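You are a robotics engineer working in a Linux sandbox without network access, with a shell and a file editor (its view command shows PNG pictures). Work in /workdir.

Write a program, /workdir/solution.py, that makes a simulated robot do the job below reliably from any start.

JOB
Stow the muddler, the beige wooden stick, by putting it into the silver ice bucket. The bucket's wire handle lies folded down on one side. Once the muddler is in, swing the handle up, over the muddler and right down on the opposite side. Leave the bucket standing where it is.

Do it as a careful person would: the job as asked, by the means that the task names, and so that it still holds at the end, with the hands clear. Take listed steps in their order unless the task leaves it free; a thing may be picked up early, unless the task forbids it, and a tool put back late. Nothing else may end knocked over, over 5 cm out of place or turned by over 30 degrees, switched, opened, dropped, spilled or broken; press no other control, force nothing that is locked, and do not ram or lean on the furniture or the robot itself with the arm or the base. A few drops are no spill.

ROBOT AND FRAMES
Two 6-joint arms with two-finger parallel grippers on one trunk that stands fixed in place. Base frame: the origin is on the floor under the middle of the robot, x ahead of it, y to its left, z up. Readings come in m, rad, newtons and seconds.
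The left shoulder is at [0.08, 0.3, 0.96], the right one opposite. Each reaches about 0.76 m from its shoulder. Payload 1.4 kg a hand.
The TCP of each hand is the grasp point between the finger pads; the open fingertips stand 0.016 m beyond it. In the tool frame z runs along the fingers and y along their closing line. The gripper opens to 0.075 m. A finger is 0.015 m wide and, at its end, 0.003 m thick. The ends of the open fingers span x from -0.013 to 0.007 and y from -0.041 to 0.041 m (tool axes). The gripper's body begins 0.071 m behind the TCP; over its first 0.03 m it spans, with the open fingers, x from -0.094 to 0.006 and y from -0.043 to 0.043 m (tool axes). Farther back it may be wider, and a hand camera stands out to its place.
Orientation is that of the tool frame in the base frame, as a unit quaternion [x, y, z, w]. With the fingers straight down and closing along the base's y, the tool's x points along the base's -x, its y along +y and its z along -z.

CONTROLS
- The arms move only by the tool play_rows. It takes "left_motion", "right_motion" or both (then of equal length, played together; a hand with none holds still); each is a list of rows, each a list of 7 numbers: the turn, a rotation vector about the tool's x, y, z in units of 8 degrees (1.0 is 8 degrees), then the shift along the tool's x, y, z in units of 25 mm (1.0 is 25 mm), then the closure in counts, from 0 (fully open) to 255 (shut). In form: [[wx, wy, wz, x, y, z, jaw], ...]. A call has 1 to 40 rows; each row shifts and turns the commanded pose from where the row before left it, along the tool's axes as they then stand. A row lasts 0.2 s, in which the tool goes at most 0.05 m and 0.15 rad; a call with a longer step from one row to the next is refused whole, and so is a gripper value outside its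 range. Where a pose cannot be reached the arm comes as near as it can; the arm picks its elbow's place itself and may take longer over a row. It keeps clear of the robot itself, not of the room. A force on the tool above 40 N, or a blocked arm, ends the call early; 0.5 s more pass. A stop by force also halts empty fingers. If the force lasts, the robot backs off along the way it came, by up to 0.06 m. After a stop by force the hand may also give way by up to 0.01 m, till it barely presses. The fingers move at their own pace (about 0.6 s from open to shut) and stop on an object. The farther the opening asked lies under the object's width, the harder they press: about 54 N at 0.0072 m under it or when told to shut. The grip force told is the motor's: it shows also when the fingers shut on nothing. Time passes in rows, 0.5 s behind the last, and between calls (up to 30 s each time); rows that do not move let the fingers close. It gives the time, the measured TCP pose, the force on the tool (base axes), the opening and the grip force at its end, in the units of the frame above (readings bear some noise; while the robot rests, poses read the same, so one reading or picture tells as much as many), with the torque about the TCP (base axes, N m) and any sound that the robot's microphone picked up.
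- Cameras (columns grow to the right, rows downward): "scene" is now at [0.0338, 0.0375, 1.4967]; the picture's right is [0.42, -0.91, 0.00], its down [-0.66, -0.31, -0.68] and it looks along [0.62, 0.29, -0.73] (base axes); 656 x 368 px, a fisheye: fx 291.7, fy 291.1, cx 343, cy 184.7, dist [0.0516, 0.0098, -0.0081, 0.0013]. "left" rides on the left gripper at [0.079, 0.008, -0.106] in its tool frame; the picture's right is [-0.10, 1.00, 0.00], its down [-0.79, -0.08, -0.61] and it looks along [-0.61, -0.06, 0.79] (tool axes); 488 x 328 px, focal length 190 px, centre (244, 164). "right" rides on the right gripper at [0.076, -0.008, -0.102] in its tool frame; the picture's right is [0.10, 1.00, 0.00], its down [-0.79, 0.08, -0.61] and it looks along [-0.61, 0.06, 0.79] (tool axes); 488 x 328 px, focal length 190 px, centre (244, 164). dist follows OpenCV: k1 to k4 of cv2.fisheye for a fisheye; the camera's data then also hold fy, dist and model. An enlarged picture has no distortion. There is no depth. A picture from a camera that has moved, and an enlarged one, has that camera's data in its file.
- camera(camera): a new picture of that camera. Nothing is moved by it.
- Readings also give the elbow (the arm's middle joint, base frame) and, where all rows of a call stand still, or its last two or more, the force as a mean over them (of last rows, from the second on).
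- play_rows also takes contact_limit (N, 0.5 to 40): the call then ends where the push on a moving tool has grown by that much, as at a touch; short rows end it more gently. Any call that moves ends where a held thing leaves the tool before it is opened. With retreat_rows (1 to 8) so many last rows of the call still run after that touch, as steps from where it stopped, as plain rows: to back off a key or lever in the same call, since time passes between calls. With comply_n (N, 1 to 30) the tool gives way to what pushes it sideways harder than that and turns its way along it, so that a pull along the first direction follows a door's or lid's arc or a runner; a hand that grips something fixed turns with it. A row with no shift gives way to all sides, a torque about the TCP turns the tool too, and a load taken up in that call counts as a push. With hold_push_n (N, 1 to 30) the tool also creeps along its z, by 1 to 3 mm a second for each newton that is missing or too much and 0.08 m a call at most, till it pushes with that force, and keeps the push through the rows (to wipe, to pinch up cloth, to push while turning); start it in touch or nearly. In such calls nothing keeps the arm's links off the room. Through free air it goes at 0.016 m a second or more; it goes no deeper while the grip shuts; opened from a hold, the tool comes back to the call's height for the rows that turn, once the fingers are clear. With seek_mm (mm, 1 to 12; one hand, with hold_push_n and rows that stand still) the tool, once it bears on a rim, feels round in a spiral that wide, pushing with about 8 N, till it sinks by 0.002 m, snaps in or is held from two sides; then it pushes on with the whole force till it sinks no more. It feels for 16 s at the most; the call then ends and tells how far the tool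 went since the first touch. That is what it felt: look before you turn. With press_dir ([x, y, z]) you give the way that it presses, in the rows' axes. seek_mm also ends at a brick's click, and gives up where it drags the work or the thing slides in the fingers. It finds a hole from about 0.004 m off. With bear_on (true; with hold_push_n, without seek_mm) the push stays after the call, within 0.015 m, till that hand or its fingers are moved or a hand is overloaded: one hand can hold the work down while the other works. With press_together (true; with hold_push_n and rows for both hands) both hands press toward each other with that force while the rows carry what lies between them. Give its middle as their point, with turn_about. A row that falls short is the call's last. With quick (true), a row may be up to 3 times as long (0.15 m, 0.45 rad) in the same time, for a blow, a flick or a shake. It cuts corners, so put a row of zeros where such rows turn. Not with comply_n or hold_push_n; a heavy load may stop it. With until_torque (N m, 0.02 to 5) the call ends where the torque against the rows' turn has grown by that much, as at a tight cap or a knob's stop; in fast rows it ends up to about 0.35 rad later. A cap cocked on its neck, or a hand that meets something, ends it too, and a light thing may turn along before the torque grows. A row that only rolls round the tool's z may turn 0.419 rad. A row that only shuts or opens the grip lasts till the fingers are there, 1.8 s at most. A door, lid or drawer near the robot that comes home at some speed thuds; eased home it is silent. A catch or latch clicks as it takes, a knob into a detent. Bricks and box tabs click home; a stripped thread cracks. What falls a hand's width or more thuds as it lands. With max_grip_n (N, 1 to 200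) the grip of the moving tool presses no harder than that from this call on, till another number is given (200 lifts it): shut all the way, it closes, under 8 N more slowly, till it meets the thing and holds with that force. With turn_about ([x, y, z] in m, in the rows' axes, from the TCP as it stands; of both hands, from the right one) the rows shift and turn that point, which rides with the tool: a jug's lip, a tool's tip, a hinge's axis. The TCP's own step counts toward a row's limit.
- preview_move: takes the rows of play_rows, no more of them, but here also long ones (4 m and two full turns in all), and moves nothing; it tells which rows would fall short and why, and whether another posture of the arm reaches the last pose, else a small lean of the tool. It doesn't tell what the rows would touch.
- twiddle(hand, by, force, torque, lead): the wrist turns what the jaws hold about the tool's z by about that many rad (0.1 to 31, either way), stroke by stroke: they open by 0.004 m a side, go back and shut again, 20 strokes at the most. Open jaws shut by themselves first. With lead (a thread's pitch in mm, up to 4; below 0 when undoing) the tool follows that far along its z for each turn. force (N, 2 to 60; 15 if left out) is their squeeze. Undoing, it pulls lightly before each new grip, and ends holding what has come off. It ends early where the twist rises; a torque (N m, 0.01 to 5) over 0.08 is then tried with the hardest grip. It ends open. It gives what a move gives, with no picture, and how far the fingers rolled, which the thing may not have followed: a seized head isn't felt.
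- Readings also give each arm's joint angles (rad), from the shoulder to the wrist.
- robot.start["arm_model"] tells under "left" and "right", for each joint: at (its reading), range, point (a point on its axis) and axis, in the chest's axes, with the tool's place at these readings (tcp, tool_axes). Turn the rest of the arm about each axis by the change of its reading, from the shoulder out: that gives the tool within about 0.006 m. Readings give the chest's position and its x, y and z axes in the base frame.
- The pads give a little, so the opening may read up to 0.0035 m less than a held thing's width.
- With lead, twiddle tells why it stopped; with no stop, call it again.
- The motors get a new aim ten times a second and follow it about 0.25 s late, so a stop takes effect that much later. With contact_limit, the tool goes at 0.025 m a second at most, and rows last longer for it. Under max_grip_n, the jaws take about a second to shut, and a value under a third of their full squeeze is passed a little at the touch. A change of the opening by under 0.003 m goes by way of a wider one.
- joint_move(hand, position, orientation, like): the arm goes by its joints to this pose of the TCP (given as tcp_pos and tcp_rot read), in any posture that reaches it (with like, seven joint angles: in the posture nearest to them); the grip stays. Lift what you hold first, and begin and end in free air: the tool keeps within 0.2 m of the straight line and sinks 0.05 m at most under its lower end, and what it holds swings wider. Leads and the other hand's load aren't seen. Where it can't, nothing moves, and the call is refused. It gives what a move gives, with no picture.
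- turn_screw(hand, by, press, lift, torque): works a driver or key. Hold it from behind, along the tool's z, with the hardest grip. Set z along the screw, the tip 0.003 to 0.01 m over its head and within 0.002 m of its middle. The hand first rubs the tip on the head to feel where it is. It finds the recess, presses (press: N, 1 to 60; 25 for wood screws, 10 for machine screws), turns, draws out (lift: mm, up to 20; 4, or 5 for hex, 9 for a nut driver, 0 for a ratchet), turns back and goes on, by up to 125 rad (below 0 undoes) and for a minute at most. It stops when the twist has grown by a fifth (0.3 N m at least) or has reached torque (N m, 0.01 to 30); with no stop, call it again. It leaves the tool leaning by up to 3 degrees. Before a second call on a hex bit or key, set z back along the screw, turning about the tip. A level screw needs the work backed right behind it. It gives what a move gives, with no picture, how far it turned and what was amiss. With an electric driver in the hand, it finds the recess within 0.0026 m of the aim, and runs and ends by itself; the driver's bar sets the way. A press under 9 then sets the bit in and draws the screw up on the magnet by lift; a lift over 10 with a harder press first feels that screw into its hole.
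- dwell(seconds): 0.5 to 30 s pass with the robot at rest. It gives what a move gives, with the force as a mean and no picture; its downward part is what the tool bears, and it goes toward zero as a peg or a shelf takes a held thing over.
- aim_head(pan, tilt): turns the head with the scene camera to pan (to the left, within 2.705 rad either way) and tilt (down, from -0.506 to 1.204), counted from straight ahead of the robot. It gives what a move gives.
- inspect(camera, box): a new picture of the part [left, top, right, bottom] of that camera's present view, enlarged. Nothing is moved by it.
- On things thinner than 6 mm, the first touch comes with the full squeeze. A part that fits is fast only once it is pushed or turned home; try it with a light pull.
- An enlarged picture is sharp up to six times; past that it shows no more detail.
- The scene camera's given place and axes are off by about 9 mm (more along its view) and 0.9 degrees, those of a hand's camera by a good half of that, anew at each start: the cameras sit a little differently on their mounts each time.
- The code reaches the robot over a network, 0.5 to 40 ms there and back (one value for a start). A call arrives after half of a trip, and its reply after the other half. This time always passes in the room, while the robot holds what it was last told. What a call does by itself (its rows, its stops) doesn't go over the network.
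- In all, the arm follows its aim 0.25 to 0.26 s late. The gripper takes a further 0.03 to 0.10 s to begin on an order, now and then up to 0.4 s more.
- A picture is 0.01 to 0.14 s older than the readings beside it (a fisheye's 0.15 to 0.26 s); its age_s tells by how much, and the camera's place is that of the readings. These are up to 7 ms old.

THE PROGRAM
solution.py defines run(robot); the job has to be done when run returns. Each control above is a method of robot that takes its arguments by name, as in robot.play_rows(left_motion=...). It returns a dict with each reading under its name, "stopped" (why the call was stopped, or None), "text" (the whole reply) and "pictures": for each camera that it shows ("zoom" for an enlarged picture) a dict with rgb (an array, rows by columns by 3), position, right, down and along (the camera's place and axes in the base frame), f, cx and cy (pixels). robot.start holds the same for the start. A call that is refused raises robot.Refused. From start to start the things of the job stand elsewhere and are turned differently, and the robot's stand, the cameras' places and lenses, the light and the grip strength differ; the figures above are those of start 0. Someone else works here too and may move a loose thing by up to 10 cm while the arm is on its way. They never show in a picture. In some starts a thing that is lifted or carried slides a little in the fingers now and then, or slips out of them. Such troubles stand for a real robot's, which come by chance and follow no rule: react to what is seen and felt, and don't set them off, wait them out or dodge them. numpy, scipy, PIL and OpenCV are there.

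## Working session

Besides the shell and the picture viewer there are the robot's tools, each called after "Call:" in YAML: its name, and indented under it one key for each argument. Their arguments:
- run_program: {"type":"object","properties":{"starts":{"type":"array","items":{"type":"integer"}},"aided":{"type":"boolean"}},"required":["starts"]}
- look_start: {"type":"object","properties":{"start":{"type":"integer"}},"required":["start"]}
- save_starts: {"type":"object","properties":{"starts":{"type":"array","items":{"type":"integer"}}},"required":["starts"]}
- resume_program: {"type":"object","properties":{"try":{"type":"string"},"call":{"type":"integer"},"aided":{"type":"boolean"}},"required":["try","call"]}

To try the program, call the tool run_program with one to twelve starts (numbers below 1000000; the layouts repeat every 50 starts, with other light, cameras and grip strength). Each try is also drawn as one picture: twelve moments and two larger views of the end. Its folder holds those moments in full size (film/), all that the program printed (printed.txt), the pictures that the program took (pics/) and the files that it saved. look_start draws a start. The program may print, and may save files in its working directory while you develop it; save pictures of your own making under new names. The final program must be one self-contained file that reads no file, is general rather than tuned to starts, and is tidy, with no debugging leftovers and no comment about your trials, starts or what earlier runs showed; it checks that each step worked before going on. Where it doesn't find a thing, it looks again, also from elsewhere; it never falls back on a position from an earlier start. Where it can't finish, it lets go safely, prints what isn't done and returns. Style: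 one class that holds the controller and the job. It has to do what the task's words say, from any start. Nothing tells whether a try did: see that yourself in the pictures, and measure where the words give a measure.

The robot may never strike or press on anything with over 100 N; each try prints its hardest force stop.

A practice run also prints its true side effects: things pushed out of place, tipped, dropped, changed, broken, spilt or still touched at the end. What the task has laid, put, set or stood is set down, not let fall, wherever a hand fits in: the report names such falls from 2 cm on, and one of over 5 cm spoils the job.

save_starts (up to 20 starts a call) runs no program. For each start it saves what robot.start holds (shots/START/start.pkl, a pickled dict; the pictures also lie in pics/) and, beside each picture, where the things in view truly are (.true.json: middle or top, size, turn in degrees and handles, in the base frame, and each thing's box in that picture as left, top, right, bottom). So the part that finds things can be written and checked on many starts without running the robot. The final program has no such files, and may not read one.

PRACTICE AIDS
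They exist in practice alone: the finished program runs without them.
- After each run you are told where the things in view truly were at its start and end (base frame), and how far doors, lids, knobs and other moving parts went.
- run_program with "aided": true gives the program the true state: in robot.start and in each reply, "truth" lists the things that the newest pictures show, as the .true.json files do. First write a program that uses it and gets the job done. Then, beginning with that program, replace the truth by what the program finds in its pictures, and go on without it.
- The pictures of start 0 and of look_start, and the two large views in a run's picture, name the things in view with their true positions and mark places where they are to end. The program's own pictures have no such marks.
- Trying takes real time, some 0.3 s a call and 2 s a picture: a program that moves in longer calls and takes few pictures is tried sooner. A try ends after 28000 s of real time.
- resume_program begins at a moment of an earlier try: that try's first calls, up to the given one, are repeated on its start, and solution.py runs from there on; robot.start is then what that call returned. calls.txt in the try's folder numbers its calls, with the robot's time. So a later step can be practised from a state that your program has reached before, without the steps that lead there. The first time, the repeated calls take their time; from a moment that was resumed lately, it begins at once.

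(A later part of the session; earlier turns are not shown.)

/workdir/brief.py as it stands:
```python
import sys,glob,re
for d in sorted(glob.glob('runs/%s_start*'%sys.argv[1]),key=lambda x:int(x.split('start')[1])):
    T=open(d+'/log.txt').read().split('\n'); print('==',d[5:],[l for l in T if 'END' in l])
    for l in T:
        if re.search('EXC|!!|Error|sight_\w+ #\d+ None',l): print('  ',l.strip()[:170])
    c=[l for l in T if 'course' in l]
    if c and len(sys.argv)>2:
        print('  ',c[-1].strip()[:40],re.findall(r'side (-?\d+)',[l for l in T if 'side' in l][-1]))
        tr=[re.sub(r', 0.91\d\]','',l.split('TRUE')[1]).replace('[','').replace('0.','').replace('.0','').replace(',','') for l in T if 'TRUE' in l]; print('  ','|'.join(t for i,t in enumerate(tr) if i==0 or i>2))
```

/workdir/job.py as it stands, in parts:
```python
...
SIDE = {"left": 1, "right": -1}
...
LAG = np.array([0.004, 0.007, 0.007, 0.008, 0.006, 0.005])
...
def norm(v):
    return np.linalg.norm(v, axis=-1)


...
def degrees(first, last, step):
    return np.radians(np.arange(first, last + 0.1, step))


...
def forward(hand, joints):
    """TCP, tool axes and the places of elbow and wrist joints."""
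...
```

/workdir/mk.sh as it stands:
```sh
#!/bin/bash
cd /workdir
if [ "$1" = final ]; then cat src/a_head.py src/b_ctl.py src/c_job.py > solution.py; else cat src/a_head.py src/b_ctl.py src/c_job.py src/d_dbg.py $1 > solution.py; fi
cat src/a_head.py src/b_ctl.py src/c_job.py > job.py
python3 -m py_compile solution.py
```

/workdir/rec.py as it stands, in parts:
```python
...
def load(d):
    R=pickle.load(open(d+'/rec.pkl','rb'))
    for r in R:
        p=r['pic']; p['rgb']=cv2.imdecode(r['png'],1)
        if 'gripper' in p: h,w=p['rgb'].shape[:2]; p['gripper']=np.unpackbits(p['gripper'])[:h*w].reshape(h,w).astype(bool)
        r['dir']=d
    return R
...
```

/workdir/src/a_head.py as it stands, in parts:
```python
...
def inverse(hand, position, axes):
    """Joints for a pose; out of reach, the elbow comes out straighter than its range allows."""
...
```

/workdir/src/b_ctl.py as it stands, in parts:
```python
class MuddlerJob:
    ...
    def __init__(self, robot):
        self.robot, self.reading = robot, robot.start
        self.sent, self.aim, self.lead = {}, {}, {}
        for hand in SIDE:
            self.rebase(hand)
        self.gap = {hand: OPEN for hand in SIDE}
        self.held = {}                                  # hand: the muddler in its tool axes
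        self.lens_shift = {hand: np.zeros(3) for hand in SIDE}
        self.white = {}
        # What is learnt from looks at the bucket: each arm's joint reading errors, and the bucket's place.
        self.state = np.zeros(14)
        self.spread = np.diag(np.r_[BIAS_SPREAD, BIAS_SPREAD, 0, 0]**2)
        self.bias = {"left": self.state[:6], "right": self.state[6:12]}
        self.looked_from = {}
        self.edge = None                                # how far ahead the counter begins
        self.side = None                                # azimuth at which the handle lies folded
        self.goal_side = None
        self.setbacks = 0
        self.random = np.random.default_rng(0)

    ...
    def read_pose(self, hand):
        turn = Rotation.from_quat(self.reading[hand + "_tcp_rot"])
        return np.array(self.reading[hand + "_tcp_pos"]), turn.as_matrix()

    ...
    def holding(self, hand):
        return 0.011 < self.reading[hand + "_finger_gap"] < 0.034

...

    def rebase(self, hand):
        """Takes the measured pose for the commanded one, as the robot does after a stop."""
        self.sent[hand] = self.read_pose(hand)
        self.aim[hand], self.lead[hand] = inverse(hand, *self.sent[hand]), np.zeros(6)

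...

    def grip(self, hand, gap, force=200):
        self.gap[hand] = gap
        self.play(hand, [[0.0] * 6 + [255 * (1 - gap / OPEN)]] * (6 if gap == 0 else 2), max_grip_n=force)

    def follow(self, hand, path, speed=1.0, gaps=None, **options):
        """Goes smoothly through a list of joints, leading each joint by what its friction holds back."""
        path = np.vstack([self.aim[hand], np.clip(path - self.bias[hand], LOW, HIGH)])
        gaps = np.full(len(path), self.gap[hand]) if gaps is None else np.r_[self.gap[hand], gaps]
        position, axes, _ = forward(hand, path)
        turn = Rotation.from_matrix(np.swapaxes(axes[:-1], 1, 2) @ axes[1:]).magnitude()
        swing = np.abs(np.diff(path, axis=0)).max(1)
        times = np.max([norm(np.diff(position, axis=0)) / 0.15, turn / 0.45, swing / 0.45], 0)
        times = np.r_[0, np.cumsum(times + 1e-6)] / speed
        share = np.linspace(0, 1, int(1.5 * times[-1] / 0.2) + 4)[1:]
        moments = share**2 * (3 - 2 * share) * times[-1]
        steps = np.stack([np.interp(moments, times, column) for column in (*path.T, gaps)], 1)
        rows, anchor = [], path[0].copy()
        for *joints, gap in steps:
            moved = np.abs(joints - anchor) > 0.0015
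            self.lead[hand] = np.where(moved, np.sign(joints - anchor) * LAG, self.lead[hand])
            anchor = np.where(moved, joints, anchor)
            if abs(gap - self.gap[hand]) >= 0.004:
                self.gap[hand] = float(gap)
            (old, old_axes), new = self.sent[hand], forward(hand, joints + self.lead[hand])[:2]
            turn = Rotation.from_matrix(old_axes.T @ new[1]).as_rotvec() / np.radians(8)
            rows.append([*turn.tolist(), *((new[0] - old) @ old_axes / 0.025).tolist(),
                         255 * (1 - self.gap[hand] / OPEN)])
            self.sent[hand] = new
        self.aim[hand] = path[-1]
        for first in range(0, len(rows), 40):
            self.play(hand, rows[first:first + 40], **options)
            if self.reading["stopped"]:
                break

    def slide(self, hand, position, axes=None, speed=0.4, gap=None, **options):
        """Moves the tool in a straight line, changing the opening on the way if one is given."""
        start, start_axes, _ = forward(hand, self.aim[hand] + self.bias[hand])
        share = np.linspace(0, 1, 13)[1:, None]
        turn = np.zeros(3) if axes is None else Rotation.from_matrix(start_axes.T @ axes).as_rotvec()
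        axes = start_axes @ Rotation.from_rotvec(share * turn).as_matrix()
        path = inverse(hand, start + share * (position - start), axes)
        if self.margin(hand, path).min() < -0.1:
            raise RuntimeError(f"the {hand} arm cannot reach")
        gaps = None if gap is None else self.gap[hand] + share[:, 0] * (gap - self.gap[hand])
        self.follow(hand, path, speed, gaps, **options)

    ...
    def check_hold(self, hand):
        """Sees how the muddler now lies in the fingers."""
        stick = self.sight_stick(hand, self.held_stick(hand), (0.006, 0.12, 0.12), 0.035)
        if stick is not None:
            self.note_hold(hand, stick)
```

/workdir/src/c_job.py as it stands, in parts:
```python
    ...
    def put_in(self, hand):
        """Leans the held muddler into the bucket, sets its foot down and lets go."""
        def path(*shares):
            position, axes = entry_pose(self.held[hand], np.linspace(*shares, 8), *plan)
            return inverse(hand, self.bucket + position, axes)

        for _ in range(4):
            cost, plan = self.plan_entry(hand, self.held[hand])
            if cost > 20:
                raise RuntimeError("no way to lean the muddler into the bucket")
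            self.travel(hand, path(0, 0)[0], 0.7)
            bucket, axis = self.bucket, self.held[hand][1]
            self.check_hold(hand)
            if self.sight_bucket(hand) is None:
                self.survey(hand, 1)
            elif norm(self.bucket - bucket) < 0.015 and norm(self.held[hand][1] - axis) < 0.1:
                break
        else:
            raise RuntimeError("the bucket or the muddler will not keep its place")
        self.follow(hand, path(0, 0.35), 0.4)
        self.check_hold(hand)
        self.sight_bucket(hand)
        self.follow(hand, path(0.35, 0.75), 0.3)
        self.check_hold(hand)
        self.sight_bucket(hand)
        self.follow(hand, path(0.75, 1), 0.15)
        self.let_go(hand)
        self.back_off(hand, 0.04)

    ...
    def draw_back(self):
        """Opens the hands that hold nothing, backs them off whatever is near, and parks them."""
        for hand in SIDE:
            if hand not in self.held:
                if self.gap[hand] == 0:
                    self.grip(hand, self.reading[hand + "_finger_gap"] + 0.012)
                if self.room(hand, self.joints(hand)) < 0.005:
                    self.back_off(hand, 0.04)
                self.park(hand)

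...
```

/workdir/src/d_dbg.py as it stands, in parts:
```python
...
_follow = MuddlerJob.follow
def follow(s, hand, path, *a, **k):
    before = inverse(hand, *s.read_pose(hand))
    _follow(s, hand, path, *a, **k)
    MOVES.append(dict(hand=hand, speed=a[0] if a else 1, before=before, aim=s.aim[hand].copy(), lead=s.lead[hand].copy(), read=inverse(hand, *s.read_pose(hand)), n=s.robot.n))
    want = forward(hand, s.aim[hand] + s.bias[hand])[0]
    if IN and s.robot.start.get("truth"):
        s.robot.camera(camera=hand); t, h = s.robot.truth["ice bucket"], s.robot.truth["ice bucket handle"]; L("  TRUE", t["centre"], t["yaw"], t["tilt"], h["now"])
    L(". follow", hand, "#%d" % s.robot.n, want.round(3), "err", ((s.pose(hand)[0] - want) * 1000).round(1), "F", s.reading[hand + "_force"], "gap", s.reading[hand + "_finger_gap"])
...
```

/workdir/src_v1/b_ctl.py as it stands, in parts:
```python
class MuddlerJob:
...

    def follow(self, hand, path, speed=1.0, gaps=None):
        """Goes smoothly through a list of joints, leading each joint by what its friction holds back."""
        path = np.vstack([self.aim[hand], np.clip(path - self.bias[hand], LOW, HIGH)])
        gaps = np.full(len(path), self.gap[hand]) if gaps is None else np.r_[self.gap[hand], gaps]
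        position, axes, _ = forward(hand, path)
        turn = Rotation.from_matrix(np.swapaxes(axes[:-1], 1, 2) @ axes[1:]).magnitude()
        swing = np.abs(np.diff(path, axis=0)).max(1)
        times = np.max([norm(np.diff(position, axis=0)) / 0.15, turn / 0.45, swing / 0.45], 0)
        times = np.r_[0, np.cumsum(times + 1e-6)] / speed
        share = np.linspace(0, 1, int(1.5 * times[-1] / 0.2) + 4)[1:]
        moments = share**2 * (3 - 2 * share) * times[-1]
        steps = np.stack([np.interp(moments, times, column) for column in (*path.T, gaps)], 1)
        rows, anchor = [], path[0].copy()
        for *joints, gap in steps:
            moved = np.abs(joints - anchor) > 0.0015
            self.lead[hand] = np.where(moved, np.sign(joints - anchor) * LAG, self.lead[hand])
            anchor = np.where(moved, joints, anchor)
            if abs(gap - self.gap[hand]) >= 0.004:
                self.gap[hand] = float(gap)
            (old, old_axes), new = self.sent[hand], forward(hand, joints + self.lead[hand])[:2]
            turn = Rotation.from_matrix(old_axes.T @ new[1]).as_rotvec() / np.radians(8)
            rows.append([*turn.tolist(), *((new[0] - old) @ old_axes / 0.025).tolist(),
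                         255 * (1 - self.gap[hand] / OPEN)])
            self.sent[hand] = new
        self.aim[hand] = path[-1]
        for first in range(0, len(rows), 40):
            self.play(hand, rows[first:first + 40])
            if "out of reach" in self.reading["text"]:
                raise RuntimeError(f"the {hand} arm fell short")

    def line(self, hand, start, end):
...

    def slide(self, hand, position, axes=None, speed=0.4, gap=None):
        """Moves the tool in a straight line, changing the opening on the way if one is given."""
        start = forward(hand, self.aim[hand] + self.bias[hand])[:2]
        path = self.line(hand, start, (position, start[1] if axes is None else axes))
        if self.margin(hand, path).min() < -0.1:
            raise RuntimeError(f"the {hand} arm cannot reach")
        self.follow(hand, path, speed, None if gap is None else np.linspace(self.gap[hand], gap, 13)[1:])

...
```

```bash
cd /workdir && cat > lagsim.py <<'E'
from job import *
import pickle,glob
np.set_printoptions(precision=1,suppress=True,linewidth=200)
F=[pickle.load(open(f,'rb')) for f in sorted(glob.glob('runs/02*/moves.pkl'))]
def sim(lag,g_dir,g_off,show=False):
    E=[]
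    for M in F:
        L={h:np.array([-lag,lag]) for h in SIDE}
        for m in M:
            h=m['hand']; s=np.sign(m['lead'])
            if not s.any(): continue
            res=m['aim']+m['lead']-m['read']; k=(s>0).astype(int); pred=L[h][k,np.arange(6)]
            mv=np.abs(m['aim']-m['before'])>0.02
            e=np.where(mv,res-pred,m['aim']-m['read'])
            if m['speed']<0.45: E.append((forward(h,m['aim']-e)[0]-forward(h,m['aim'])[0])*1000)
            L[h][k,np.arange(6)]+=g_dir*e*mv; L[h]+=g_off*e*mv
    E=np.array(E); return np.sqrt((E**2).mean(0)),np.percentile(norm(E),[50,90,100])
for lag in (LAG,np.array([4,11,7,8,6,5])*1e-3,np.array([4,12,10,11,6,5])*1e-3,np.array([4,13,13,13,7,6])*1e-3):
    for g in ((0,0),(0.5,0),(1,0),(0,0.5),(0.3,0.3),(0,0.8)): print(lag*1000,g,*sim(lag,*g))
E
python3 lagsim.py
```

```text
[4. 7. 7. 8. 6. 5.] (0, 0) [2.3 1.4 5.5] [ 4.7  9.2 16.9]
[4. 7. 7. 8. 6. 5.] (0.5, 0) [2.2 1.5 4.7] [ 4.3  8.7 13.9]
[4. 7. 7. 8. 6. 5.] (1, 0) [2.5 1.8 5.8] [ 5.   9.9 16. ]
[4. 7. 7. 8. 6. 5.] (0, 0.5) [2.  1.4 5.1] [ 4.1  9.2 13.5]
[4. 7. 7. 8. 6. 5.] (0.3, 0.3) [2.2 1.5 4.5] [ 3.9  8.1 14.3]
[4. 7. 7. 8. 6. 5.] (0, 0.8) [2.1 1.5 5.4] [ 4.6 10.  14.9]
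[ 4. 11.  7.  8.  6.  5.] (0, 0) [2.2 1.4 5.2] [ 4.1  9.4 16.9]
[ 4. 11.  7.  8.  6.  5.] (0.5, 0) [2.2 1.5 4.7] [ 4.3  8.7 13.9]
[ 4. 11.  7.  8.  6.  5.] (1, 0) [2.5 1.8 5.8] [ 5.   9.9 16. ]
[ 4. 11.  7.  8.  6.  5.] (0, 0.5) [1.9 1.4 4.4] [ 3.4  8.1 13.3]
[ 4. 11.  7.  8.  6.  5.] (0.3, 0.3) [2.1 1.5 4.5] [ 3.9  8.1 14.3]
[ 4. 11.  7.  8.  6.  5.] (0, 0.8) [2.  1.4 4.5] [ 3.5  8.6 14.1]
[ 4. 12. 10. 11.  6.  5.] (0, 0) [2.2 1.3 5.1] [ 3.8  9.1 18. ]
[ 4. 12. 10. 11.  6.  5.] (0.5, 0) [2.2 1.5 4.7] [ 4.3  8.5 13.9]
[ 4. 12. 10. 11.  6.  5.] (1, 0) [2.5 1.8 5.8] [ 5.   9.9 16. ]
[ 4. 12. 10. 11.  6.  5.] (0, 0.5) [1.9 1.4 4.4] [ 3.6  8.  12.8]
[ 4. 12. 10. 11.  6.  5.] (0.3, 0.3) [2.1 1.5 4.5] [ 3.8  8.1 14.2]
[ 4. 12. 10. 11.  6.  5.] (0, 0.8) [2.  1.5 4.6] [ 4.3  8.1 12.8]
[ 4. 13. 13. 13.  7.  6.] (0, 0) [2.2 1.3 5.2] [ 4.3  8.7 19.1]
[ 4. 13. 13. 13.  7.  6.] (0.5, 0) [2.2 1.5 4.7] [ 4.3  8.4 13.9]
[ 4. 13. 13. 13.  7.  6.] (1, 0) [2.5 1.8 5.8] [ 5.   9.9 16. ]
[ 4. 13. 13. 13.  7.  6.] (0, 0.5) [2.  1.5 4.7] [ 4.2  7.8 13.6]
[ 4. 13. 13. 13.  7.  6.] (0.3, 0.3) [2.1 1.5 4.5] [ 3.8  8.6 14. ]
[ 4. 13. 13. 13.  7.  6.] (0, 0.8) [2.2 1.6 5. ] [ 4.8  8.6 11.3]
```

```bash
cd /workdir && cat > t.py <<'E'
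from job import *
import pickle,glob
np.set_printoptions(precision=0,suppress=True,linewidth=200)
for f in sorted(glob.glob('runs/020*/moves.pkl'))[:4]:
    M=pickle.load(open(f,'rb')); print(f)
    for m in M[-9:-1]:
        h=m['hand']
        print(h[0],m['speed'],'d',(m['aim']-m['before'])*1000,'lead',m['lead']*1000,'res',(m['aim']+m['lead']-m['read'])*1000,'err',(forward(h,m['read'])[0]-forward(h,m['aim'])[0])*1000, 'q',np.degrees(m['aim']))
E
python3 t.py
```

```text
runs/020_start10/moves.pkl
l 1.0 d [-1213.   209.  -210.  -190.   937.   217.] lead [-4.  7. -7. -8.  6.  5.] res [ -9.  16. -18.  17.   6.  -4.] err [3. 1. 2.] q [-50.  33.  64.  54.  52.  28.]
l 0.3 d [  15.   18.  171. -187.  -11.   17.] lead [ 4.  7.  7. -8. -6.  5.] res [  0.  18.  -4.  22. -12.  -3.] err [3. 1. 4.] q [-49.  34.  74.  42.  51.  30.]
l 0.3 d [ 33.  40. -54.  14. -26.  34.] lead [ 4.  7. -7. -8. -6.  5.] res [  1.  15. -18.  17. -13.  -2.] err [2. 1. 3.] q [-47.  35.  72.  41.  50.  32.]
l 0.2 d [ 21.  28. -43.  18. -20.  18.] lead [ 4.  7. -7. -8. -6.  5.] res [  3.  15. -19.  21. -14.  -5.] err [ 2. -0.  3.] q [-46.  36.  70.  40.  49.  34.]
l 0.2 d [  30. -145.   69. -113.   16.   -5.] lead [ 4. -7.  7. -8.  6.  5.] res [  3. -12.  -3.  11.  12.  -3.] err [ 2. -2. -4.] q [-44.  28.  75.  32.  51.  34.]
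l 0.4 d [ 288.  307. -340.  -33.   43.   49.] lead [ 4.  7. -7.  8.  6.  5.] res [ 1. 13. -7. 19.  9. -2.] err [1. 1. 4.] q [-27.  45.  56.  29.  53.  37.]
l 0.2 d [-44. -71.  65.  39.  34. -43.] lead [-4. -7.  7.  8.  6. -5.] res [ -8. -17.   6.  25.  13. -13.] err [ 3. -0. -4.] q [-30.  41.  59.  31.  55.  35.]
l 1.0 d [ 852. -371.  279.  633. -980. -344.] lead [ 4. -7.  7.  8. -6. -5.] res [  2. -14.  -3.  26.   3.  -2.] err [ 3.  0. -5.] q [19. 21. 75. 66. -2. 16.]
runs/020_start11/moves.pkl
l 1.0 d [-923. -379.  616. -760.  508.  940.] lead [-4. -7.  7. -8.  6.  5.] res [-8. -1. -7. 18. -1. 11.] err [1. 2. 1.] q [-34.  -2. 113.  20.  22.  74.]
l 0.3 d [   8.   80.  106. -184.  -17.   18.] lead [ 4.  7.  7. -8. -6.  5.] res [ 1. 10. -4. 17. -5. 10.] err [1. 1. 1.] q [-33.   2. 120.   8.  21.  75.]
l 0.3 d [ 22.  61. -72.  23. -17.  20.] lead [ 4.  7. -7. -8. -6.  5.] res [ 0.  9. -9. 13. -7.  8.] err [3. 1. 3.] q [-32.   6. 116.   8.  20.  76.]
l 0.2 d [ 11.  40. -45.  22. -12.  14.] lead [ 4.  7. -7. -8. -6.  5.] res [  2.  15. -18.  18.  -8.   9.] err [1. 1. 3.] q [-31.   8. 114.   8.  19.  76.]
l 0.2 d [  17.  -32. -147.   96.    6.   50.] lead [-4. -7.  7. -8.  6.  5.] res [-5. -3. -9.  8.  7. 11.] err [-1.  1. -3.] q [-30.   6. 106.  12.  20.  79.]
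l 0.4 d [ 191.  532. -435. -343. -351.  154.] lead [ 4.  7.  7. -8. -6.  5.] res [ -1.  16.  -1. -20.  -4.  18.] err [-2.  4. -1.] q [-19.  36.  82.  -9.  -0.  88.]
l 0.2 d [   0. -118.  145.  -27.   -0.    0.] lead [ 4. -7.  7. -8. -6. -5.] res [ -2. -11.   8.   5.   0.   5.] err [2. 2. 0.] q [-19.  29.  91. -10.  -0.  87.]
l 1.0 d [  641.  -145.  -276.  1328.  -107. -1151.] lead [ 4. -7. -7.  8. -6. -5.] res [ -4.  -0. -28.  27.  12.   1.] err [-0. -0. -3.] q [18. 21. 75. 65. -7. 20.]
runs/020_start12/moves.pkl
l 1.0 d [-983. -273.  521. -783.  477.  968.] lead [-4. -7.  7. -8.  6.  5.] res [ -7. -16.   8.   7.   8.  -0.] err [ 3. -1. -1.] q [-36.   6. 105.  18.  19.  74.]
l 0.3 d [   8.   62.  122. -183.   -6.    2.] lead [ 4.  7.  7. -8. -6.  5.] res [-2.  3. 20. -8. -1. -2.] err [4. 0. 4.] q [-36.  10. 112.   7.  19.  74.]
l 0.3 d [ 15.  55. -55.   5. -10.   5.] lead [ 4.  7. -7.  8. -6.  5.] res [-1.  3.  2.  8. -3. -3.] err [3. 0. 2.] q [-34.  13. 108.   7.  18.  75.]
l 0.2 d [  9.  35. -39.   6.  -6.   0.] lead [ 4.  7. -7.  8. -6.  5.] res [ 1.  4.  2.  7. -6. -2.] err [2. 0. 3.] q [-34.  15. 105.   8.  17.  75.]
l 0.2 d [  15.  -37. -127.   66.    9.   36.] lead [-4. -7.  7. -8.  6.  5.] res [ -6. -20.   9.  -6.  12.   2.] err [ 2. -1. -6.] q [-33.  13.  97.  11.  18.  78.]
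l 0.4 d [ 170.  538. -526. -262. -328.  133.] lead [ 4.  7. -7. -8. -6.  5.] res [  2.   3.  20. -29.  -5.   8.] err [2. 0. 5.] q [-23.  45.  67.  -4.  -1.  86.]
l 0.2 d [   1. -133.  187.  -54.   -1.    0.] lead [ 4. -7.  7. -8. -6.  5.] res [  1. -26.  28. -15.   2.   3.] err [ 4. -1. -4.] q [-23.  37.  77.  -7.  -2.  86.]
l 1.0 d [  746.  -311.    -1.  1222.   -94. -1177.] lead [ 4.  7. -7.  8. -6. -5.] res [  8.   6. -11.  19.  -1.  -3.] err [ 3. -2. -1.] q [20. 20. 76. 64. -8. 18.]
runs/020_start4/moves.pkl
l 1.0 d [-1122.  -217.   428.  -632.   713.   713.] lead [-4. -7.  7. -8.  6.  5.] res [-8. -4. -8. 16. 11. -6.] err [ 2.  0. -1.] q [-46.   8. 101.  29.  36.  57.]
l 0.3 d [  14.   64.  110. -176.   -9.   11.] lead [ 4.  7.  7. -8. -6.  5.] res [-0.  5.  7.  0. -8.  2.] err [2. 1. 0.] q [-45.  12. 108.  18.  35.  59.]
l 0.3 d [ 30.  44. -57.   5. -26.  24.] lead [ 4.  7. -7. -8. -6.  5.] res [  1.  14. -21.   8.  -4.  -4.] err [ 0.  1. -0.] q [-43.  15. 104.  18.  34.  60.]
l 0.2 d [ 19.  38. -55.  17. -13.   8.] lead [ 4.  7. -7. -8. -6.  5.] res [  0.  12. -11.   6.  -3.  -1.] err [2. 0. 2.] q [-41.  16. 102.  18.  33.  61.]
l 0.2 d [  16.  -38. -129.   68.   30.   65.] lead [-4. -7.  7. -8.  6.  5.] res [ -5. -11.  -3.  -2.  16.   2.] err [-0. -1. -5.] q [-40.  14.  95.  21.  34.  65.]
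l 0.4 d [ 247.  428. -320. -433. -362.  260.] lead [ 4.  7.  7. -8. -6.  5.] res [  2.  10.  12. -21.  -7.  12.] err [-0.  2.  1.] q [-26.  39.  77.  -5.  13.  80.]
l 0.2 d [ -13. -119.  152.  -32.   12.   -4.] lead [-4. -7.  7. -8.  6. -5.] res [ -6. -18.  11.  -6.  12.  -5.] err [ 2. -0. -4.] q [-27.  32.  86.  -6.  14.  80.]
l 1.0 d [  791.  -206.  -185.  1284.  -325. -1096.] lead [ 4. -7. -7.  8. -6. -5.] res [  2. -14.  -5.   8.   1.  -8.] err [ 1.  0. -2.] q [19. 21. 75. 67. -5. 17.]
```

```bash
cd /workdir && sed -i 's/^LAG = .*/LAG = np.array([0.004, 0.012, 0.008, 0.009, 0.006, 0.005])/' src/a_head.py && ./mk.sh && python3 -W ignore brief.py 020 1 | grep -v '!!'
```

```text
== 020_start4 [' END t 233.7 calls 104']
   - sight_stick #62 None ('true', ([0.571, 0.088, 0.972], 180.0, 110), [0.34]) 0.1s
   course 1.8 left 0.0 1 -68.0 [  40   40   ['180']
    57 088 -90 0 93| 57 088 -90 0 93| 57 088 -90 0 93| 578 088 -90 0 54.3| 578 088 -90 0 -69.2| 579 088 -90 0 -93
== 020_start8 [' END t 275.2 calls 112']
   course 1.8 left 0.0 1 -68.0 [  40   40   ['-168']
    606 161 -80 0 93| 606 161 -80 0 93| 606 161 -80 0 93| 61 162 -80 0 54.8| 612 162 -79 0 -63.8| 612 162 -79 0 -93
== 020_start9 [' END t 242.4 calls 109']
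   - sight_stick #65 None ('true', ([0.592, 0.074, 0.968], -13.0, 109), [0.23]) 0.1s
   course 2.5 right 0.0 1 -68.0 [  40   40  ['-134']
    584 076 -44 0 93| 584 076 -44 0 93| 584 076 -44 0 93| 584 077 -45 0 53.5| 586 079 -45 0 -69.9| 586 079 -45 0 -93
== 020_start10 [' END t 270.9 calls 133']
   EXC stow RuntimeError('the muddler could not be picked up') 893
   course 2.8 left -15.0 1 -68.0 [  40   40 ['-136']
    581 099 -44 0 93| 581 099 -44 0 93| 581 099 -44 0 93| 588 103 -45 0 54.6| 588 104 -44 0 -65.9| 588 104 -44 0 -93
== 020_start11 [' END t 281.9 calls 123']
   EXC stow RuntimeError('the muddler slipped out of the fingers') 602
   EXC draw_back RuntimeError('the left arm did not get there: stopped in row 3 (right hand): the held thing left the tool; the commanded pose is now the measured one') 604
   course 2.0 left 0.0 1 -68.0 [  40   40   ['175']
    588 141 -96 0 93| 588 141 -96 0 93| 588 141 -96 0 93| 593 141 -96 0 53.2| 593 141 -96 0 -71.2| 594 141 -96 0 -93
== 020_start12 [' END t 261.8 calls 115']
   - sight_lying #33 None ('true', ([0.641, -0.346, 0.834], -13.0, 38), [0.0, 0.0]) 0.0s
   EXC stow RuntimeError('the muddler could not be picked up') 893
   course 2.0 left 0.0 1 -68.0 [  40   40   ['169']
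    613 081 -100 0 93| 613 081 -100 0 93| 613 081 -100 0 93| 623 081 -101 0 55.9| 623 081 -101 0 -67.8| 624 08 -101 0 -93
```

```bash
cd /workdir && python3 - <<'E'
def sub(f,a,b,n=1):
    s=open(f).read(); assert s.count(a)>=1,(f,a); assert n!=1 or s.count(a)==1,(f,a,s.count(a)); open(f,'w').write(s.replace(a,b))
def between(f,a,b,new):
    s=open(f).read(); i=s.index(a); j=s.index(b,i) if b else len(s); open(f,'w').write(s[:i]+new+s[j:])
A,B,C,D='src/a_head.py','src/b_ctl.py','src/c_job.py','src/d_dbg.py'
between(B,'    def rebase(self','    def grip(','''    def rebase(self):
        """Takes the measured poses for the commanded ones, as the robot does after a stop."""
        for hand in SIDE:
            self.sent[hand] = self.read_pose(hand)
            self.aim[hand] = inverse(hand, *self.sent[hand])
            self.lead[hand], self.trim[hand] = np.zeros((2, 6))

    def play(self, hand, rows, **options):
        """Plays rows; raises if they are cut short or the muddler is lost."""
        try:
            self.reading = self.robot.play_rows(**{hand + "_motion": rows}, **options)
            trouble = self.reading["stopped"] or "out of reach" in self.reading["text"] and "out of reach"
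        except self.robot.Refused as refusal:
            trouble = f"refused ({refusal})"
        if trouble:
            self.rebase()
        for holder in list(self.held):
            if not self.holding(holder):
                del self.held[holder]
                trouble = "the muddler slipped out of the fingers"
        if trouble:
            raise RuntimeError(f"a move of the {hand} arm failed: {trouble}")

''')
sub(B,'''        self.sent, self.aim, self.lead = {}, {}, {}
        for hand in SIDE:
            self.rebase(hand)
''','''        # For each arm: the pose last sent, the joints meant by it, and what was added for friction and sag.
        self.sent, self.aim, self.lead, self.trim = {}, {}, {}, {}
        self.rebase()
''')
sub(B,'def follow(self, hand, path, speed=1.0, gaps=None, **options):','def follow(self, hand, path, speed=1.0, gaps=None):')
sub(B,"forward(hand, joints + self.lead[hand])[:2]","forward(hand, joints + self.lead[hand] + self.trim[hand])[:2]")
sub(B,'''            self.play(hand, rows[first:first + 40], **options)
            if self.reading["stopped"]:
                break
''','''            self.play(hand, rows[first:first + 40])
        left = np.clip(path[-1] - inverse(hand, *self.read_pose(hand)), -0.015, 0.015)
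        self.trim[hand] += 0.5 * left * (np.abs(path[-1] - path[0]) > 0.02)
''')
sub(B,"speed=0.4, gap=None, **options):","speed=0.4, gap=None):")
sub(B,"self.follow(hand, path, speed, gaps, **options)","self.follow(hand, path, speed, gaps)")
sub(C,'''        self.follow(hand, path(0.35, 0.75), 0.3)
        self.check_hold(hand)
''','''        self.follow(hand, path(0.35, 0.75), 0.3)
''')
sub(C,'''                for hand in SIDE:
                    self.rebase(hand)
''','')
sub(D,"    _follow(s, hand, path, *a, **k)\n","    trim = s.trim[hand].copy()\n    _follow(s, hand, path, *a, **k)\n")
sub(D,"lead=s.lead[hand].copy(),","lead=s.lead[hand].copy(), trim=trim,")
E
./mk.sh
```

```text
(no output)
```

Call:
run_program:
  starts: [4,12,13,14]
  aided: true

```text
start 4: the program ran to its end; ended at 283 s after 113 calls; force stops 0; side effects: none; picture: runs/021_start4/film.png
truly, at the start (base frame, m): muddler middle [0.553, -0.268, 0.834], turned -47.0 degrees; ice bucket middle [0.57, 0.088, 0.915], turned -90.0 degrees; ice bucket handle middle [0.506, 0.089, 0.987], turned to 93.0 degrees (shut 93.0, open -93.0); jigger middle [0.78, -0.235, 0.864], turned -90.0 degrees; garnish dish middle [0.795, 0.33, 0.835], turned -88.0 degrees; tumbler middle [0.795, -0.35, 0.866], turned -90.0 degrees; top tool unit drawer middle [0.73, -0.122, 0.692], slid to 0.0 (shut 0.0, open 0.475); bar spoon middle [0.755, -0.052, 0.824], turned -88.0 degrees; tumbler middle [0.807, -0.47, 0.866], turned -90.0 degrees
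truly, at the end (base frame, m): muddler middle [0.573, 0.085, 0.903], turned -175.0 degrees; ice bucket middle [0.574, 0.089, 0.915], turned -91.0 degrees; ice bucket handle middle [0.638, 0.088, 0.987], turned to -93.0 degrees (shut 93.0, open -93.0); ice cube middle [0.609, 0.114, 0.836], turned 35.0 degrees; shot glass middle [0.785, 0.53, 0.85], turned -90.0 degrees; ice cube middle [0.574, 0.089, 0.836], turned -84.0 degrees; tumbler middle [0.795, -0.35, 0.866], turned -90.0 degrees; cocktail cherry middle [0.779, 0.298, 0.833], turned 60.0 degrees; tumbler middle [0.807, -0.47, 0.866], turned -90.0 degrees; garnish dish middle [0.795, 0.33, 0.835], turned -88.0 degrees; cocktail cherry middle [0.811, 0.332, 0.833], turned 10.0 degrees; tumbler middle [0.795, -0.59, 0.866], turned -90.0 degrees; shot glass middle [0.785, 0.61, 0.85], turned -90.0 degrees; jigger middle [0.78, -0.235, 0.864], turned -90.0 degrees; ice cube middle [0.611, 0.066, 0.836], turned -24.0 degrees; ice cube middle [0.573, 0.046, 0.836], turned -84.0 degrees
truly, parts that move: ice bucket handle turns from 93 (shut) to -93 (open) degrees: 93 at the start, -93 to 93 on the way, -93 at the end; top tool unit drawer slides from 0 (shut) to 475 (open) mm: 0 at the start, 0 to 0 on the way, 0 at the end; second tool unit drawer slides from 0 (shut) to 475 (open) mm: 0 at the start, 0 to 0 on the way, 0 at the end; third tool unit drawer slides from 0 (shut) to 475 (open) mm: 0 at the start, 0 to 0 on the way, 0 at the end

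start 12: the program ran to its end; ended at 280 s after 107 calls; force stops 0; side effects: none; picture: runs/021_start12/film.png
truly, at the start (base frame, m): muddler middle [0.602, -0.274, 0.834], turned 1.0 degrees; ice bucket middle [0.613, 0.081, 0.915], turned -100.0 degrees; ice bucket handle middle [0.55, 0.093, 0.987], turned to 93.0 degrees (shut 93.0, open -93.0); jigger middle [0.78, -0.285, 0.864], turned -90.0 degrees; garnish dish middle [0.795, 0.28, 0.835], turned -88.0 degrees; bar spoon middle [0.755, -0.096, 0.824], turned -88.0 degrees; top tool unit drawer middle [0.73, -0.172, 0.692], slid to 0.0 (shut 0.0, open 0.475); tumbler middle [0.795, -0.4, 0.866], turned -90.0 degrees; shot glass middle [0.785, 0.48, 0.85], turned -90.0 degrees
truly, at the end (base frame, m): muddler middle [0.614, 0.081, 0.902], turned 166.0 degrees; ice bucket middle [0.616, 0.081, 0.915], turned -100.0 degrees; ice bucket handle middle [0.679, 0.071, 0.987], turned to -93.0 degrees (shut 93.0, open -93.0); shot glass middle [0.785, 0.48, 0.85], turned -90.0 degrees; tumbler middle [0.795, -0.4, 0.866], turned -90.0 degrees; cocktail cherry middle [0.779, 0.316, 0.833], turned -40.0 degrees; jigger middle [0.78, -0.285, 0.864], turned -90.0 degrees; shot glass middle [0.785, 0.56, 0.85], turned -90.0 degrees; tumbler middle [0.807, -0.52, 0.866], turned -90.0 degrees; cocktail cherry middle [0.779, 0.248, 0.833], turned 60.0 degrees; garnish dish middle [0.795, 0.28, 0.835], turned -88.0 degrees; ice cube middle [0.575, 0.066, 0.836], turned -153.0 degrees; ice cube middle [0.616, 0.081, 0.836], turned -93.0 degrees; cocktail cherry middle [0.811, 0.282, 0.833], turned 10.0 degrees; tumbler middle [0.795, -0.64, 0.866], turned -90.0 degrees
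truly, parts that move: ice bucket handle turns from 93 (shut) to -93 (open) degrees: 93 at the start, -93 to 93 on the way, -93 at the end; top tool unit drawer slides from 0 (shut) to 475 (open) mm: 0 at the start, 0 to 0 on the way, 0 at the end; second tool unit drawer slides from 0 (shut) to 475 (open) mm: 0 at the start, 0 to 0 on the way, 0 at the end

start 13: the program ran to its end; ended at 254 s after 114 calls; force stops 0; side effects: none; picture: runs/021_start13/film.png
truly, at the start (base frame, m): muddler middle [0.693, -0.204, 0.834], turned 116.0 degrees; ice bucket middle [0.615, 0.057, 0.915], turned -110.0 degrees; ice bucket handle middle [0.555, 0.079, 0.987], turned to 93.0 degrees (shut 93.0, open -93.0); jigger middle [0.83, -0.285, 0.864], turned -90.0 degrees; top tool unit drawer middle [0.78, -0.172, 0.692], slid to 0.0 (shut 0.0, open 0.475)
truly, at the end (base frame, m): muddler middle [0.775, -0.169, 0.834], turned 106.0 degrees; ice bucket middle [0.615, 0.057, 0.915], turned -110.0 degrees; ice bucket handle middle [0.555, 0.079, 0.987], turned to 93.0 degrees (shut 93.0, open -93.0); shot glass middle [0.835, 0.48, 0.85], turned -90.0 degrees; tumbler middle [0.845, -0.4, 0.866], turned -90.0 degrees; cocktail cherry middle [0.829, 0.316, 0.833], turned -40.0 degrees; shot glass middle [0.835, 0.56, 0.85], turned -90.0 degrees; jigger middle [0.83, -0.285, 0.864], turned -90.0 degrees; tumbler middle [0.857, -0.52, 0.866], turned -90.0 degrees; cocktail cherry middle [0.861, 0.35, 0.833], turned -90.0 degrees; cocktail cherry middle [0.829, 0.248, 0.833], turned 60.0 degrees
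truly, parts that move: ice bucket handle turns from 93 (shut) to -93 (open) degrees: 93 at the start, 93 to 93 on the way, 93 at the end; top tool unit drawer slides from 0 (shut) to 475 (open) mm: 0 at the start, 0 to 0 on the way, 0 at the end; second tool unit drawer slides from 0 (shut) to 475 (open) mm: 0 at the start, 0 to 0 on the way, 0 at the end; third tool unit drawer slides from 0 (shut) to 475 (open) mm: 0 at the start, 0 to 0 on the way, 0 at the end
RuntimeError: the muddler lies out of reach

start 14: the program ran to its end; ended at 390 s after 135 calls; force stops 0; side effects: none; picture: runs/021_start14/film.png
truly, at the start (base frame, m): muddler middle [0.676, -0.216, 0.834], turned 117.0 degrees; ice bucket middle [0.615, 0.03, 0.915], turned -165.0 degrees; ice bucket handle middle [0.599, 0.092, 0.987], turned to 93.0 degrees (shut 93.0, open -93.0); jigger middle [0.83, -0.335, 0.864], turned -90.0 degrees; top tool unit drawer middle [0.78, -0.222, 0.692], slid to 0.0 (shut 0.0, open 0.475); bar spoon middle [0.805, -0.135, 0.824], turned -88.0 degrees
truly, at the end (base frame, m): ice bucket middle [0.616, 0.019, 0.915], turned -165.0 degrees; ice bucket handle middle [0.634, -0.043, 0.987], turned to -93.0 degrees (shut 93.0, open -93.0); jigger middle [0.83, -0.335, 0.864], turned -90.0 degrees; tumbler middle [0.845, -0.45, 0.866], turned -90.0 degrees; shot glass middle [0.835, 0.43, 0.85], turned -90.0 degrees; shot glass middle [0.835, 0.51, 0.85], turned -90.0 degrees
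truly, parts that move: ice bucket handle turns from 93 (shut) to -93 (open) degrees: 93 at the start, -93 to 93 on the way, -93 at the end; top tool unit drawer slides from 0 (shut) to 475 (open) mm: 0 at the start, 0 to 0 on the way, 0 at the end; second tool unit drawer slides from 0 (shut) to 475 (open) mm: 0 at the start, 0 to 0 on the way, 0 at the end; third tool unit drawer slides from 0 (shut) to 475 (open) mm: 0 at the start, 0 to 0 on the way, 0 at the end
```

```bash
cd /workdir && python3 -W ignore brief.py 021 1; for s in 4 12 14; do echo == $s; awk '/> put_in/,/< put_in/' runs/021_start$s/log.txt | grep -E "follow|let_go|!!|plan_entry" | tail -7 | cut -c1-200; done; grep -E "find_muddler|sight_lying|plan_pick" runs/021_start13/log.txt | head -12 | cut -c1-200
```

```text
== 021_start4 [' END t 282.4 calls 113']
   - sight_lying #30 None ('true', ([0.625, -0.204, 0.832], -31.0, 126), [0.0, 0.0]) 0.1s
   EXC stow RuntimeError('the muddler could not be picked up') 898
   course 1.8 left 0.0 1 -68.0 [  40   40   ['180']
    57 088 -90 0 93| 57 088 -90 0 93| 57 088 -90 0 93| 572 088 -90 0 51.9| 573 089 -91 0 -69.6| 574 089 -91 0 -93
== 021_start12 [' END t 279.8 calls 107']
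   course 2.0 left 0.0 1 -68.0 [  40   40   ['169']
    613 081 -100 0 93| 613 081 -100 0 93| 613 081 -100 0 93| 615 081 -100 0 53.1| 615 081 -100 0 -69.7| 616 081 -100 0 -93
== 021_start13 [' END t 254.1 calls 114']
   EXC stow RuntimeError('the muddler could not be picked up') 898
   EXC stow RuntimeError('the muddler lies out of reach') 875
   EXC stow RuntimeError('the muddler lies out of reach') 875
   EXC stow RuntimeError('the muddler lies out of reach') 875
   EXC stow RuntimeError('the muddler lies out of reach') 875
   EXC stow RuntimeError('the muddler lies out of reach') 875
   EXC stow RuntimeError('the muddler lies out of reach') 875
   EXC stow RuntimeError('the muddler lies out of reach') 875
   EXC stow RuntimeError('the muddler lies out of reach') 875
   EXC stow RuntimeError('the muddler lies out of reach') 875
   raise RuntimeError("the muddler lies out of reach")
   RuntimeError: the muddler lies out of reach
== 021_start14 [' END t 389.6 calls 135']
   course 2.3 left 15.0 -1 -68.0 [  30   30 ['105']
    615 03 -165 0 93| 615 03 -165 0 93| 615 03 -165 0 93| 618 021 -163 0 55| 616 021 -165 0 -63.6| 616 019 -165 0 -93
== 4
     - plan_entry #63 (0.3029, (6.2832, 0.0000, 0.7854, 0.3840))  0.2s
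     . follow left #65 [0.422 0.09  1.173] err [-1.5  2.3 -6.9] F [1.5, 1.7, -1.6] gap 0.0238
     . follow left #68 [0.478 0.092 1.117] err [0.9 0.  1. ] F [-3.0, 1.8, -1.4] gap 0.0238
     . follow left #71 [0.549 0.092 1.039] err [-2.1  0.5 -2. ] F [-4.8, 2.4, -3.0] gap 0.0238
     . follow left #73 [0.571 0.092 0.994] err [-0.1 -0.1  0.2] F [-4.2, 1.8, -1.5] gap 0.0238
     - let_go #75 None (None, array([0.5694, 0.0915, 0.9929])) 0.0s
     . follow left #76 [0.545 0.091 1.024] err [ 0.1 -0.5 -0.4] F [-6.4, 5.5, -5.7] gap 0.0478
== 12
     - plan_entry #57 (0.2490, (6.0912, 0.0000, 0.6109, 0.3840))  0.2s
     . follow left #58 [0.48  0.107 1.196] err [-2.7  3.4 -0.6] F [-2.8, 2.3, -7.4] gap 0.0254
     . follow left #61 [0.518 0.1   1.133] err [ 0.6  0.5 -7.1] F [-0.7, -0.3, 1.3] gap 0.0254
     . follow left #64 [0.579 0.088 1.045] err [ 1.1 -1.2 -1.2] F [-6.2, 2.7, -3.3] gap 0.0254
     . follow left #66 [0.594 0.085 0.997] err [-1.6  0.5 -0.1] F [-2.9, 0.5, 0.1] gap 0.0254
     - let_go #68 None (None, array([0.5917, 0.0839, 0.9964])) 0.0s
     . follow left #69 [0.562 0.09  1.022] err [-0.2  0.2 -0.8] F [6.0, -2.1, 1.7] gap 0.0486
== 14
     - plan_entry #65 (0.4740, (6.0388, 0.0000, 0.6109, 0.3840))  0.2s
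     . follow left #66 [0.476 0.063 1.201] err [-0.1 -0.6 -7.1] F [0.9, -1.1, -0.1] gap 0.0202
     . follow left #69 [0.526 0.051 1.13 ] err [1.8 0.2 3.2] F [-3.4, 1.5, -1.9] gap 0.0202
     . follow left #72 [0.584 0.036 1.046] err [-0.6  0.5  2.4] F [-6.5, 3.8, -3.9] gap 0.0202
     . follow left #74 [0.599 0.032 0.998] err [ 1.6 -0.8 -1.9] F [-4.9, 3.0, -1.8] gap 0.0202
     - let_go #76 None (None, array([0.6001, 0.0318, 0.9965])) 0.0s
     . follow left #77 [0.571 0.039 1.023] err [ 1.9 -1.4  6.2] F [7.4, -2.4, 1.9] gap 0.0484
   - find_muddler #32 ([ 0.6957 -0.2195  0.833 ], [ 0.4333 -0.9012  0.    ]) ('true', ([0.693, -0.204, 0.834], 116.0, 0), [0.61, 1.0]) 0.4s
   - plan_pick #32 (inf, None)  0.0s
   - plan_pick #32 (2.6557, (1, -0.0200, -1.1345, 0.5236))  0.1s
     - plan_pick #32 (2.6557, (1, -0.0200, -1.1345, 0.5236))  0.1s
     - sight_lying #35 ([ 0.6894 -0.2188  0.8247], [ 0.4181 -0.9084 -0.    ]) ('true', ([0.693, -0.204, 0.834], 116.0, 0), [0.98, 0.93]) 0.5s
     - sight_lying #37 ([ 0.6894 -0.2185  0.8266], [ 0.4207 -0.9072 -0.    ]) ('true', ([0.693, -0.204, 0.834], 116.0, 0), [0.98, 0.66]) 0.4s
     - sight_lying #39 ([ 0.6867 -0.2151  0.8283], [ 0.4244 -0.9055 -0.    ]) ('true', ([0.693, -0.204, 0.834], 116.0, 0), [0.93, 0.41]) 0.3s
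     - plan_pick #43 (2.4409, (1, -0.0200, 1.3963, 0.4363))  0.1s
     - sight_lying #47 ([ 0.7294 -0.191   0.8206], [ 0.3531 -0.9356 -0.    ]) ('true', ([0.736, -0.184, 0.832], 113.0, 144), [0.97, 0.93]) 0.3s
     - plan_pick #48 (5.5176, (1, -0.0200, 1.5708, 0.6981))  0.1s
     - sight_lying #51 ([ 0.7278 -0.1815  0.8223], [ 0.3695 -0.9292 -0.    ]) ('true', ([0.736, -0.184, 0.832], 113.0, 144), [0.99, 0.85]) 0.6s
     - sight_lying #53 ([ 0.7275 -0.1826  0.8238], [ 0.3686 -0.9296 -0.    ]) ('true', ([0.736, -0.184, 0.832], 113.0, 144), [1.0, 0.83]) 0.4s
```

```bash
cd /workdir && awk '/> pick/,/EXC/' runs/021_start13/log.txt | head -40 | cut -c1-210; python3 -W ignore rec.py 021_start13:35,37,39,47,53,55
```

```text
   > pick (right, ([ 0.6957 -0.2195  0.833 ], [ 0.4333 -0.9012  0.    ])) call 32 t 108.1
     - plan_pick #32 (2.6557, (1, -0.0200, -1.1345, 0.5236))  0.1s
     - grip #33 None ('right', (0.048,), 0.048, 0.1, 'F', [2.1, -0.7, 0.8]) 0.0s
     . follow right #34 [ 0.669 -0.21   0.886] err [3.5 0.3 5.2] F [-8.5, -3.1, -1.4] gap 0.048
     - sight_lying #35 ([ 0.6894 -0.2188  0.8247], [ 0.4181 -0.9084 -0.    ]) ('true', ([0.693, -0.204, 0.834], 116.0, 0), [0.98, 0.93]) 0.5s
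     . follow right #36 [ 0.673 -0.205  0.859] err [-0.8 -0.   0.1] F [-5.2, -1.8, 0.9] gap 0.048
     - sight_lying #37 ([ 0.6894 -0.2185  0.8266], [ 0.4207 -0.9072 -0.    ]) ('true', ([0.693, -0.204, 0.834], 116.0, 0), [0.98, 0.66]) 0.4s
     . follow right #38 [ 0.685 -0.198  0.836] err [-0.1  0.1 10. ] F [-8.0, -2.2, 2.9] gap 0.048
     - sight_lying #39 ([ 0.6867 -0.2151  0.8283], [ 0.4244 -0.9055 -0.    ]) ('true', ([0.693, -0.204, 0.834], 116.0, 0), [0.93, 0.41]) 0.3s
     . follow right #40 [ 0.678 -0.202  0.832] err [ 6.2  0.2 10.3] F [5.9, 2.2, 3.0] gap 0.029
     - grip #41 None ('right', (0,), 0.0, 38.3, 'F', [1.0, -0.2, 0.3]) 0.0s
     - grip #42 None ('right', (0.048,), 0.0483, 0.1, 'F', [0.3, 1.1, 0.8]) 0.0s
     . follow right #43 [ 0.663 -0.209  0.88 ] err [ -6.8  -0.4 -18. ] F [3.5, 1.7, -0.1] gap 0.0484
     - plan_pick #43 (2.4409, (1, -0.0200, 1.3963, 0.4363))  0.1s
     - grip #44 None ('right', (0.048,), 0.0484, 0.1, 'F', [3.1, 2.0, -1.3]) 0.0s
     . follow right #46 [ 0.664 -0.203  0.882] err [-1.1  0.2 -3.7] F [-4.3, -1.1, -0.5] gap 0.0484
     - sight_lying #47 ([ 0.7294 -0.191   0.8206], [ 0.3531 -0.9356 -0.    ]) ('true', ([0.736, -0.184, 0.832], 113.0, 144), [0.97, 0.93]) 0.3s
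     . follow right #48 [ 0.664 -0.203  0.882] err [-0.8 -0.3 -3.6] F [-5.2, -0.8, 0.2] gap 0.0484
     - plan_pick #48 (5.5176, (1, -0.0200, 1.5708, 0.6981))  0.1s
     - grip #49 None ('right', (0.048,), 0.0484, 0.2, 'F', [-4.0, -1.4, -0.5]) 0.0s
     . follow right #50 [ 0.695 -0.183  0.869] err [-0.4 -0.2 -3.7] F [-3.9, -1.6, 1.3] gap 0.0484
     - sight_lying #51 ([ 0.7278 -0.1815  0.8223], [ 0.3695 -0.9292 -0.    ]) ('true', ([0.736, -0.184, 0.832], 113.0, 144), [0.99, 0.85]) 0.6s
     . follow right #52 [ 0.707 -0.168  0.854] err [-0.5 -0.9  0.1] F [-9.0, -3.0, -0.6] gap 0.0484
     - sight_lying #53 ([ 0.7275 -0.1826  0.8238], [ 0.3686 -0.9296 -0.    ]) ('true', ([0.736, -0.184, 0.832], 113.0, 144), [1.0, 0.83]) 0.4s
     . follow right #54 [ 0.723 -0.163  0.834] err [ 3.1  0.9 12.9] F [-7.9, -2.4, 2.4] gap 0.0484
     - sight_lying #55 ([ 0.7328 -0.182   0.8244], [ 0.3621 -0.9321 -0.    ]) ('true', ([0.74, -0.182, 0.832], 112.0, 126), [0.98, 0.75]) 0.4s
     . follow right #56 [ 0.72  -0.164  0.831] err [5.3 1.3 9.8] F [7.8, 2.5, 1.5] gap 0.0279
     - grip #57 None ('right', (0,), 0.0, 38.8, 'F', [3.0, 0.6, -0.2]) 0.0s
     - grip #58 None ('right', (0.048,), 0.0474, 0.0, 'F', [4.9, 1.9, 1.0]) 0.0s
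     . follow right #59 [ 0.693 -0.175  0.873] err [ -2.1  -0.2 -15. ] F [7.0, 2.2, -1.1] gap 0.0474
   EXC stow RuntimeError('the muddler could not be picked up') 898
   > pick (right, ([ 0.7738 -0.1853  0.833 ], [ 0.314  -0.9494  0.    ])) call 65 t 189.8
     - plan_pick #65 (10.6946, (1, -0.0800, 1.8326, 0.8727))  0.0s
     - grip #66 None ('right', (0.048,), 0.0474, 0.0, 'F', [3.6, -0.3, 0.3]) 0.0s
     . follow right #67 [ 0.712 -0.121  0.877] err [2.4 0.6 7.3] F [-3.4, -1.9, 1.4] gap 0.0474
     - sight_lying #68 ([ 0.7612 -0.1721  0.8258], [ 0.3021 -0.9533 -0.    ]) ('true', ([0.771, -0.17, 0.834], 110.0, 18), [1.0, 0.83]) 0.4s
     . follow right #69 [ 0.717 -0.102  0.856] err [ 0.3  0.1 -1.1] F [-8.2, -3.1, 1.0] gap 0.0474
     - sight_lying #70 ([ 0.7618 -0.1726  0.8263], [ 0.2959 -0.9552 -0.    ]) ('true', ([0.771, -0.17, 0.834], 110.0, 18), [0.98, 0.73]) 0.2s
     . follow right #71 [ 0.738 -0.096  0.838] err [ 2.6  1.7 10.5] F [-4.2, -2.6, 2.0] gap 0.0474
     - sight_lying #72 ([ 0.7677 -0.1709  0.8273], [ 0.2331 -0.9725 -0.    ]) ('true', ([0.777, -0.169, 0.834], 106.0, 26), [0.94, 0.8]) 0.4s
```

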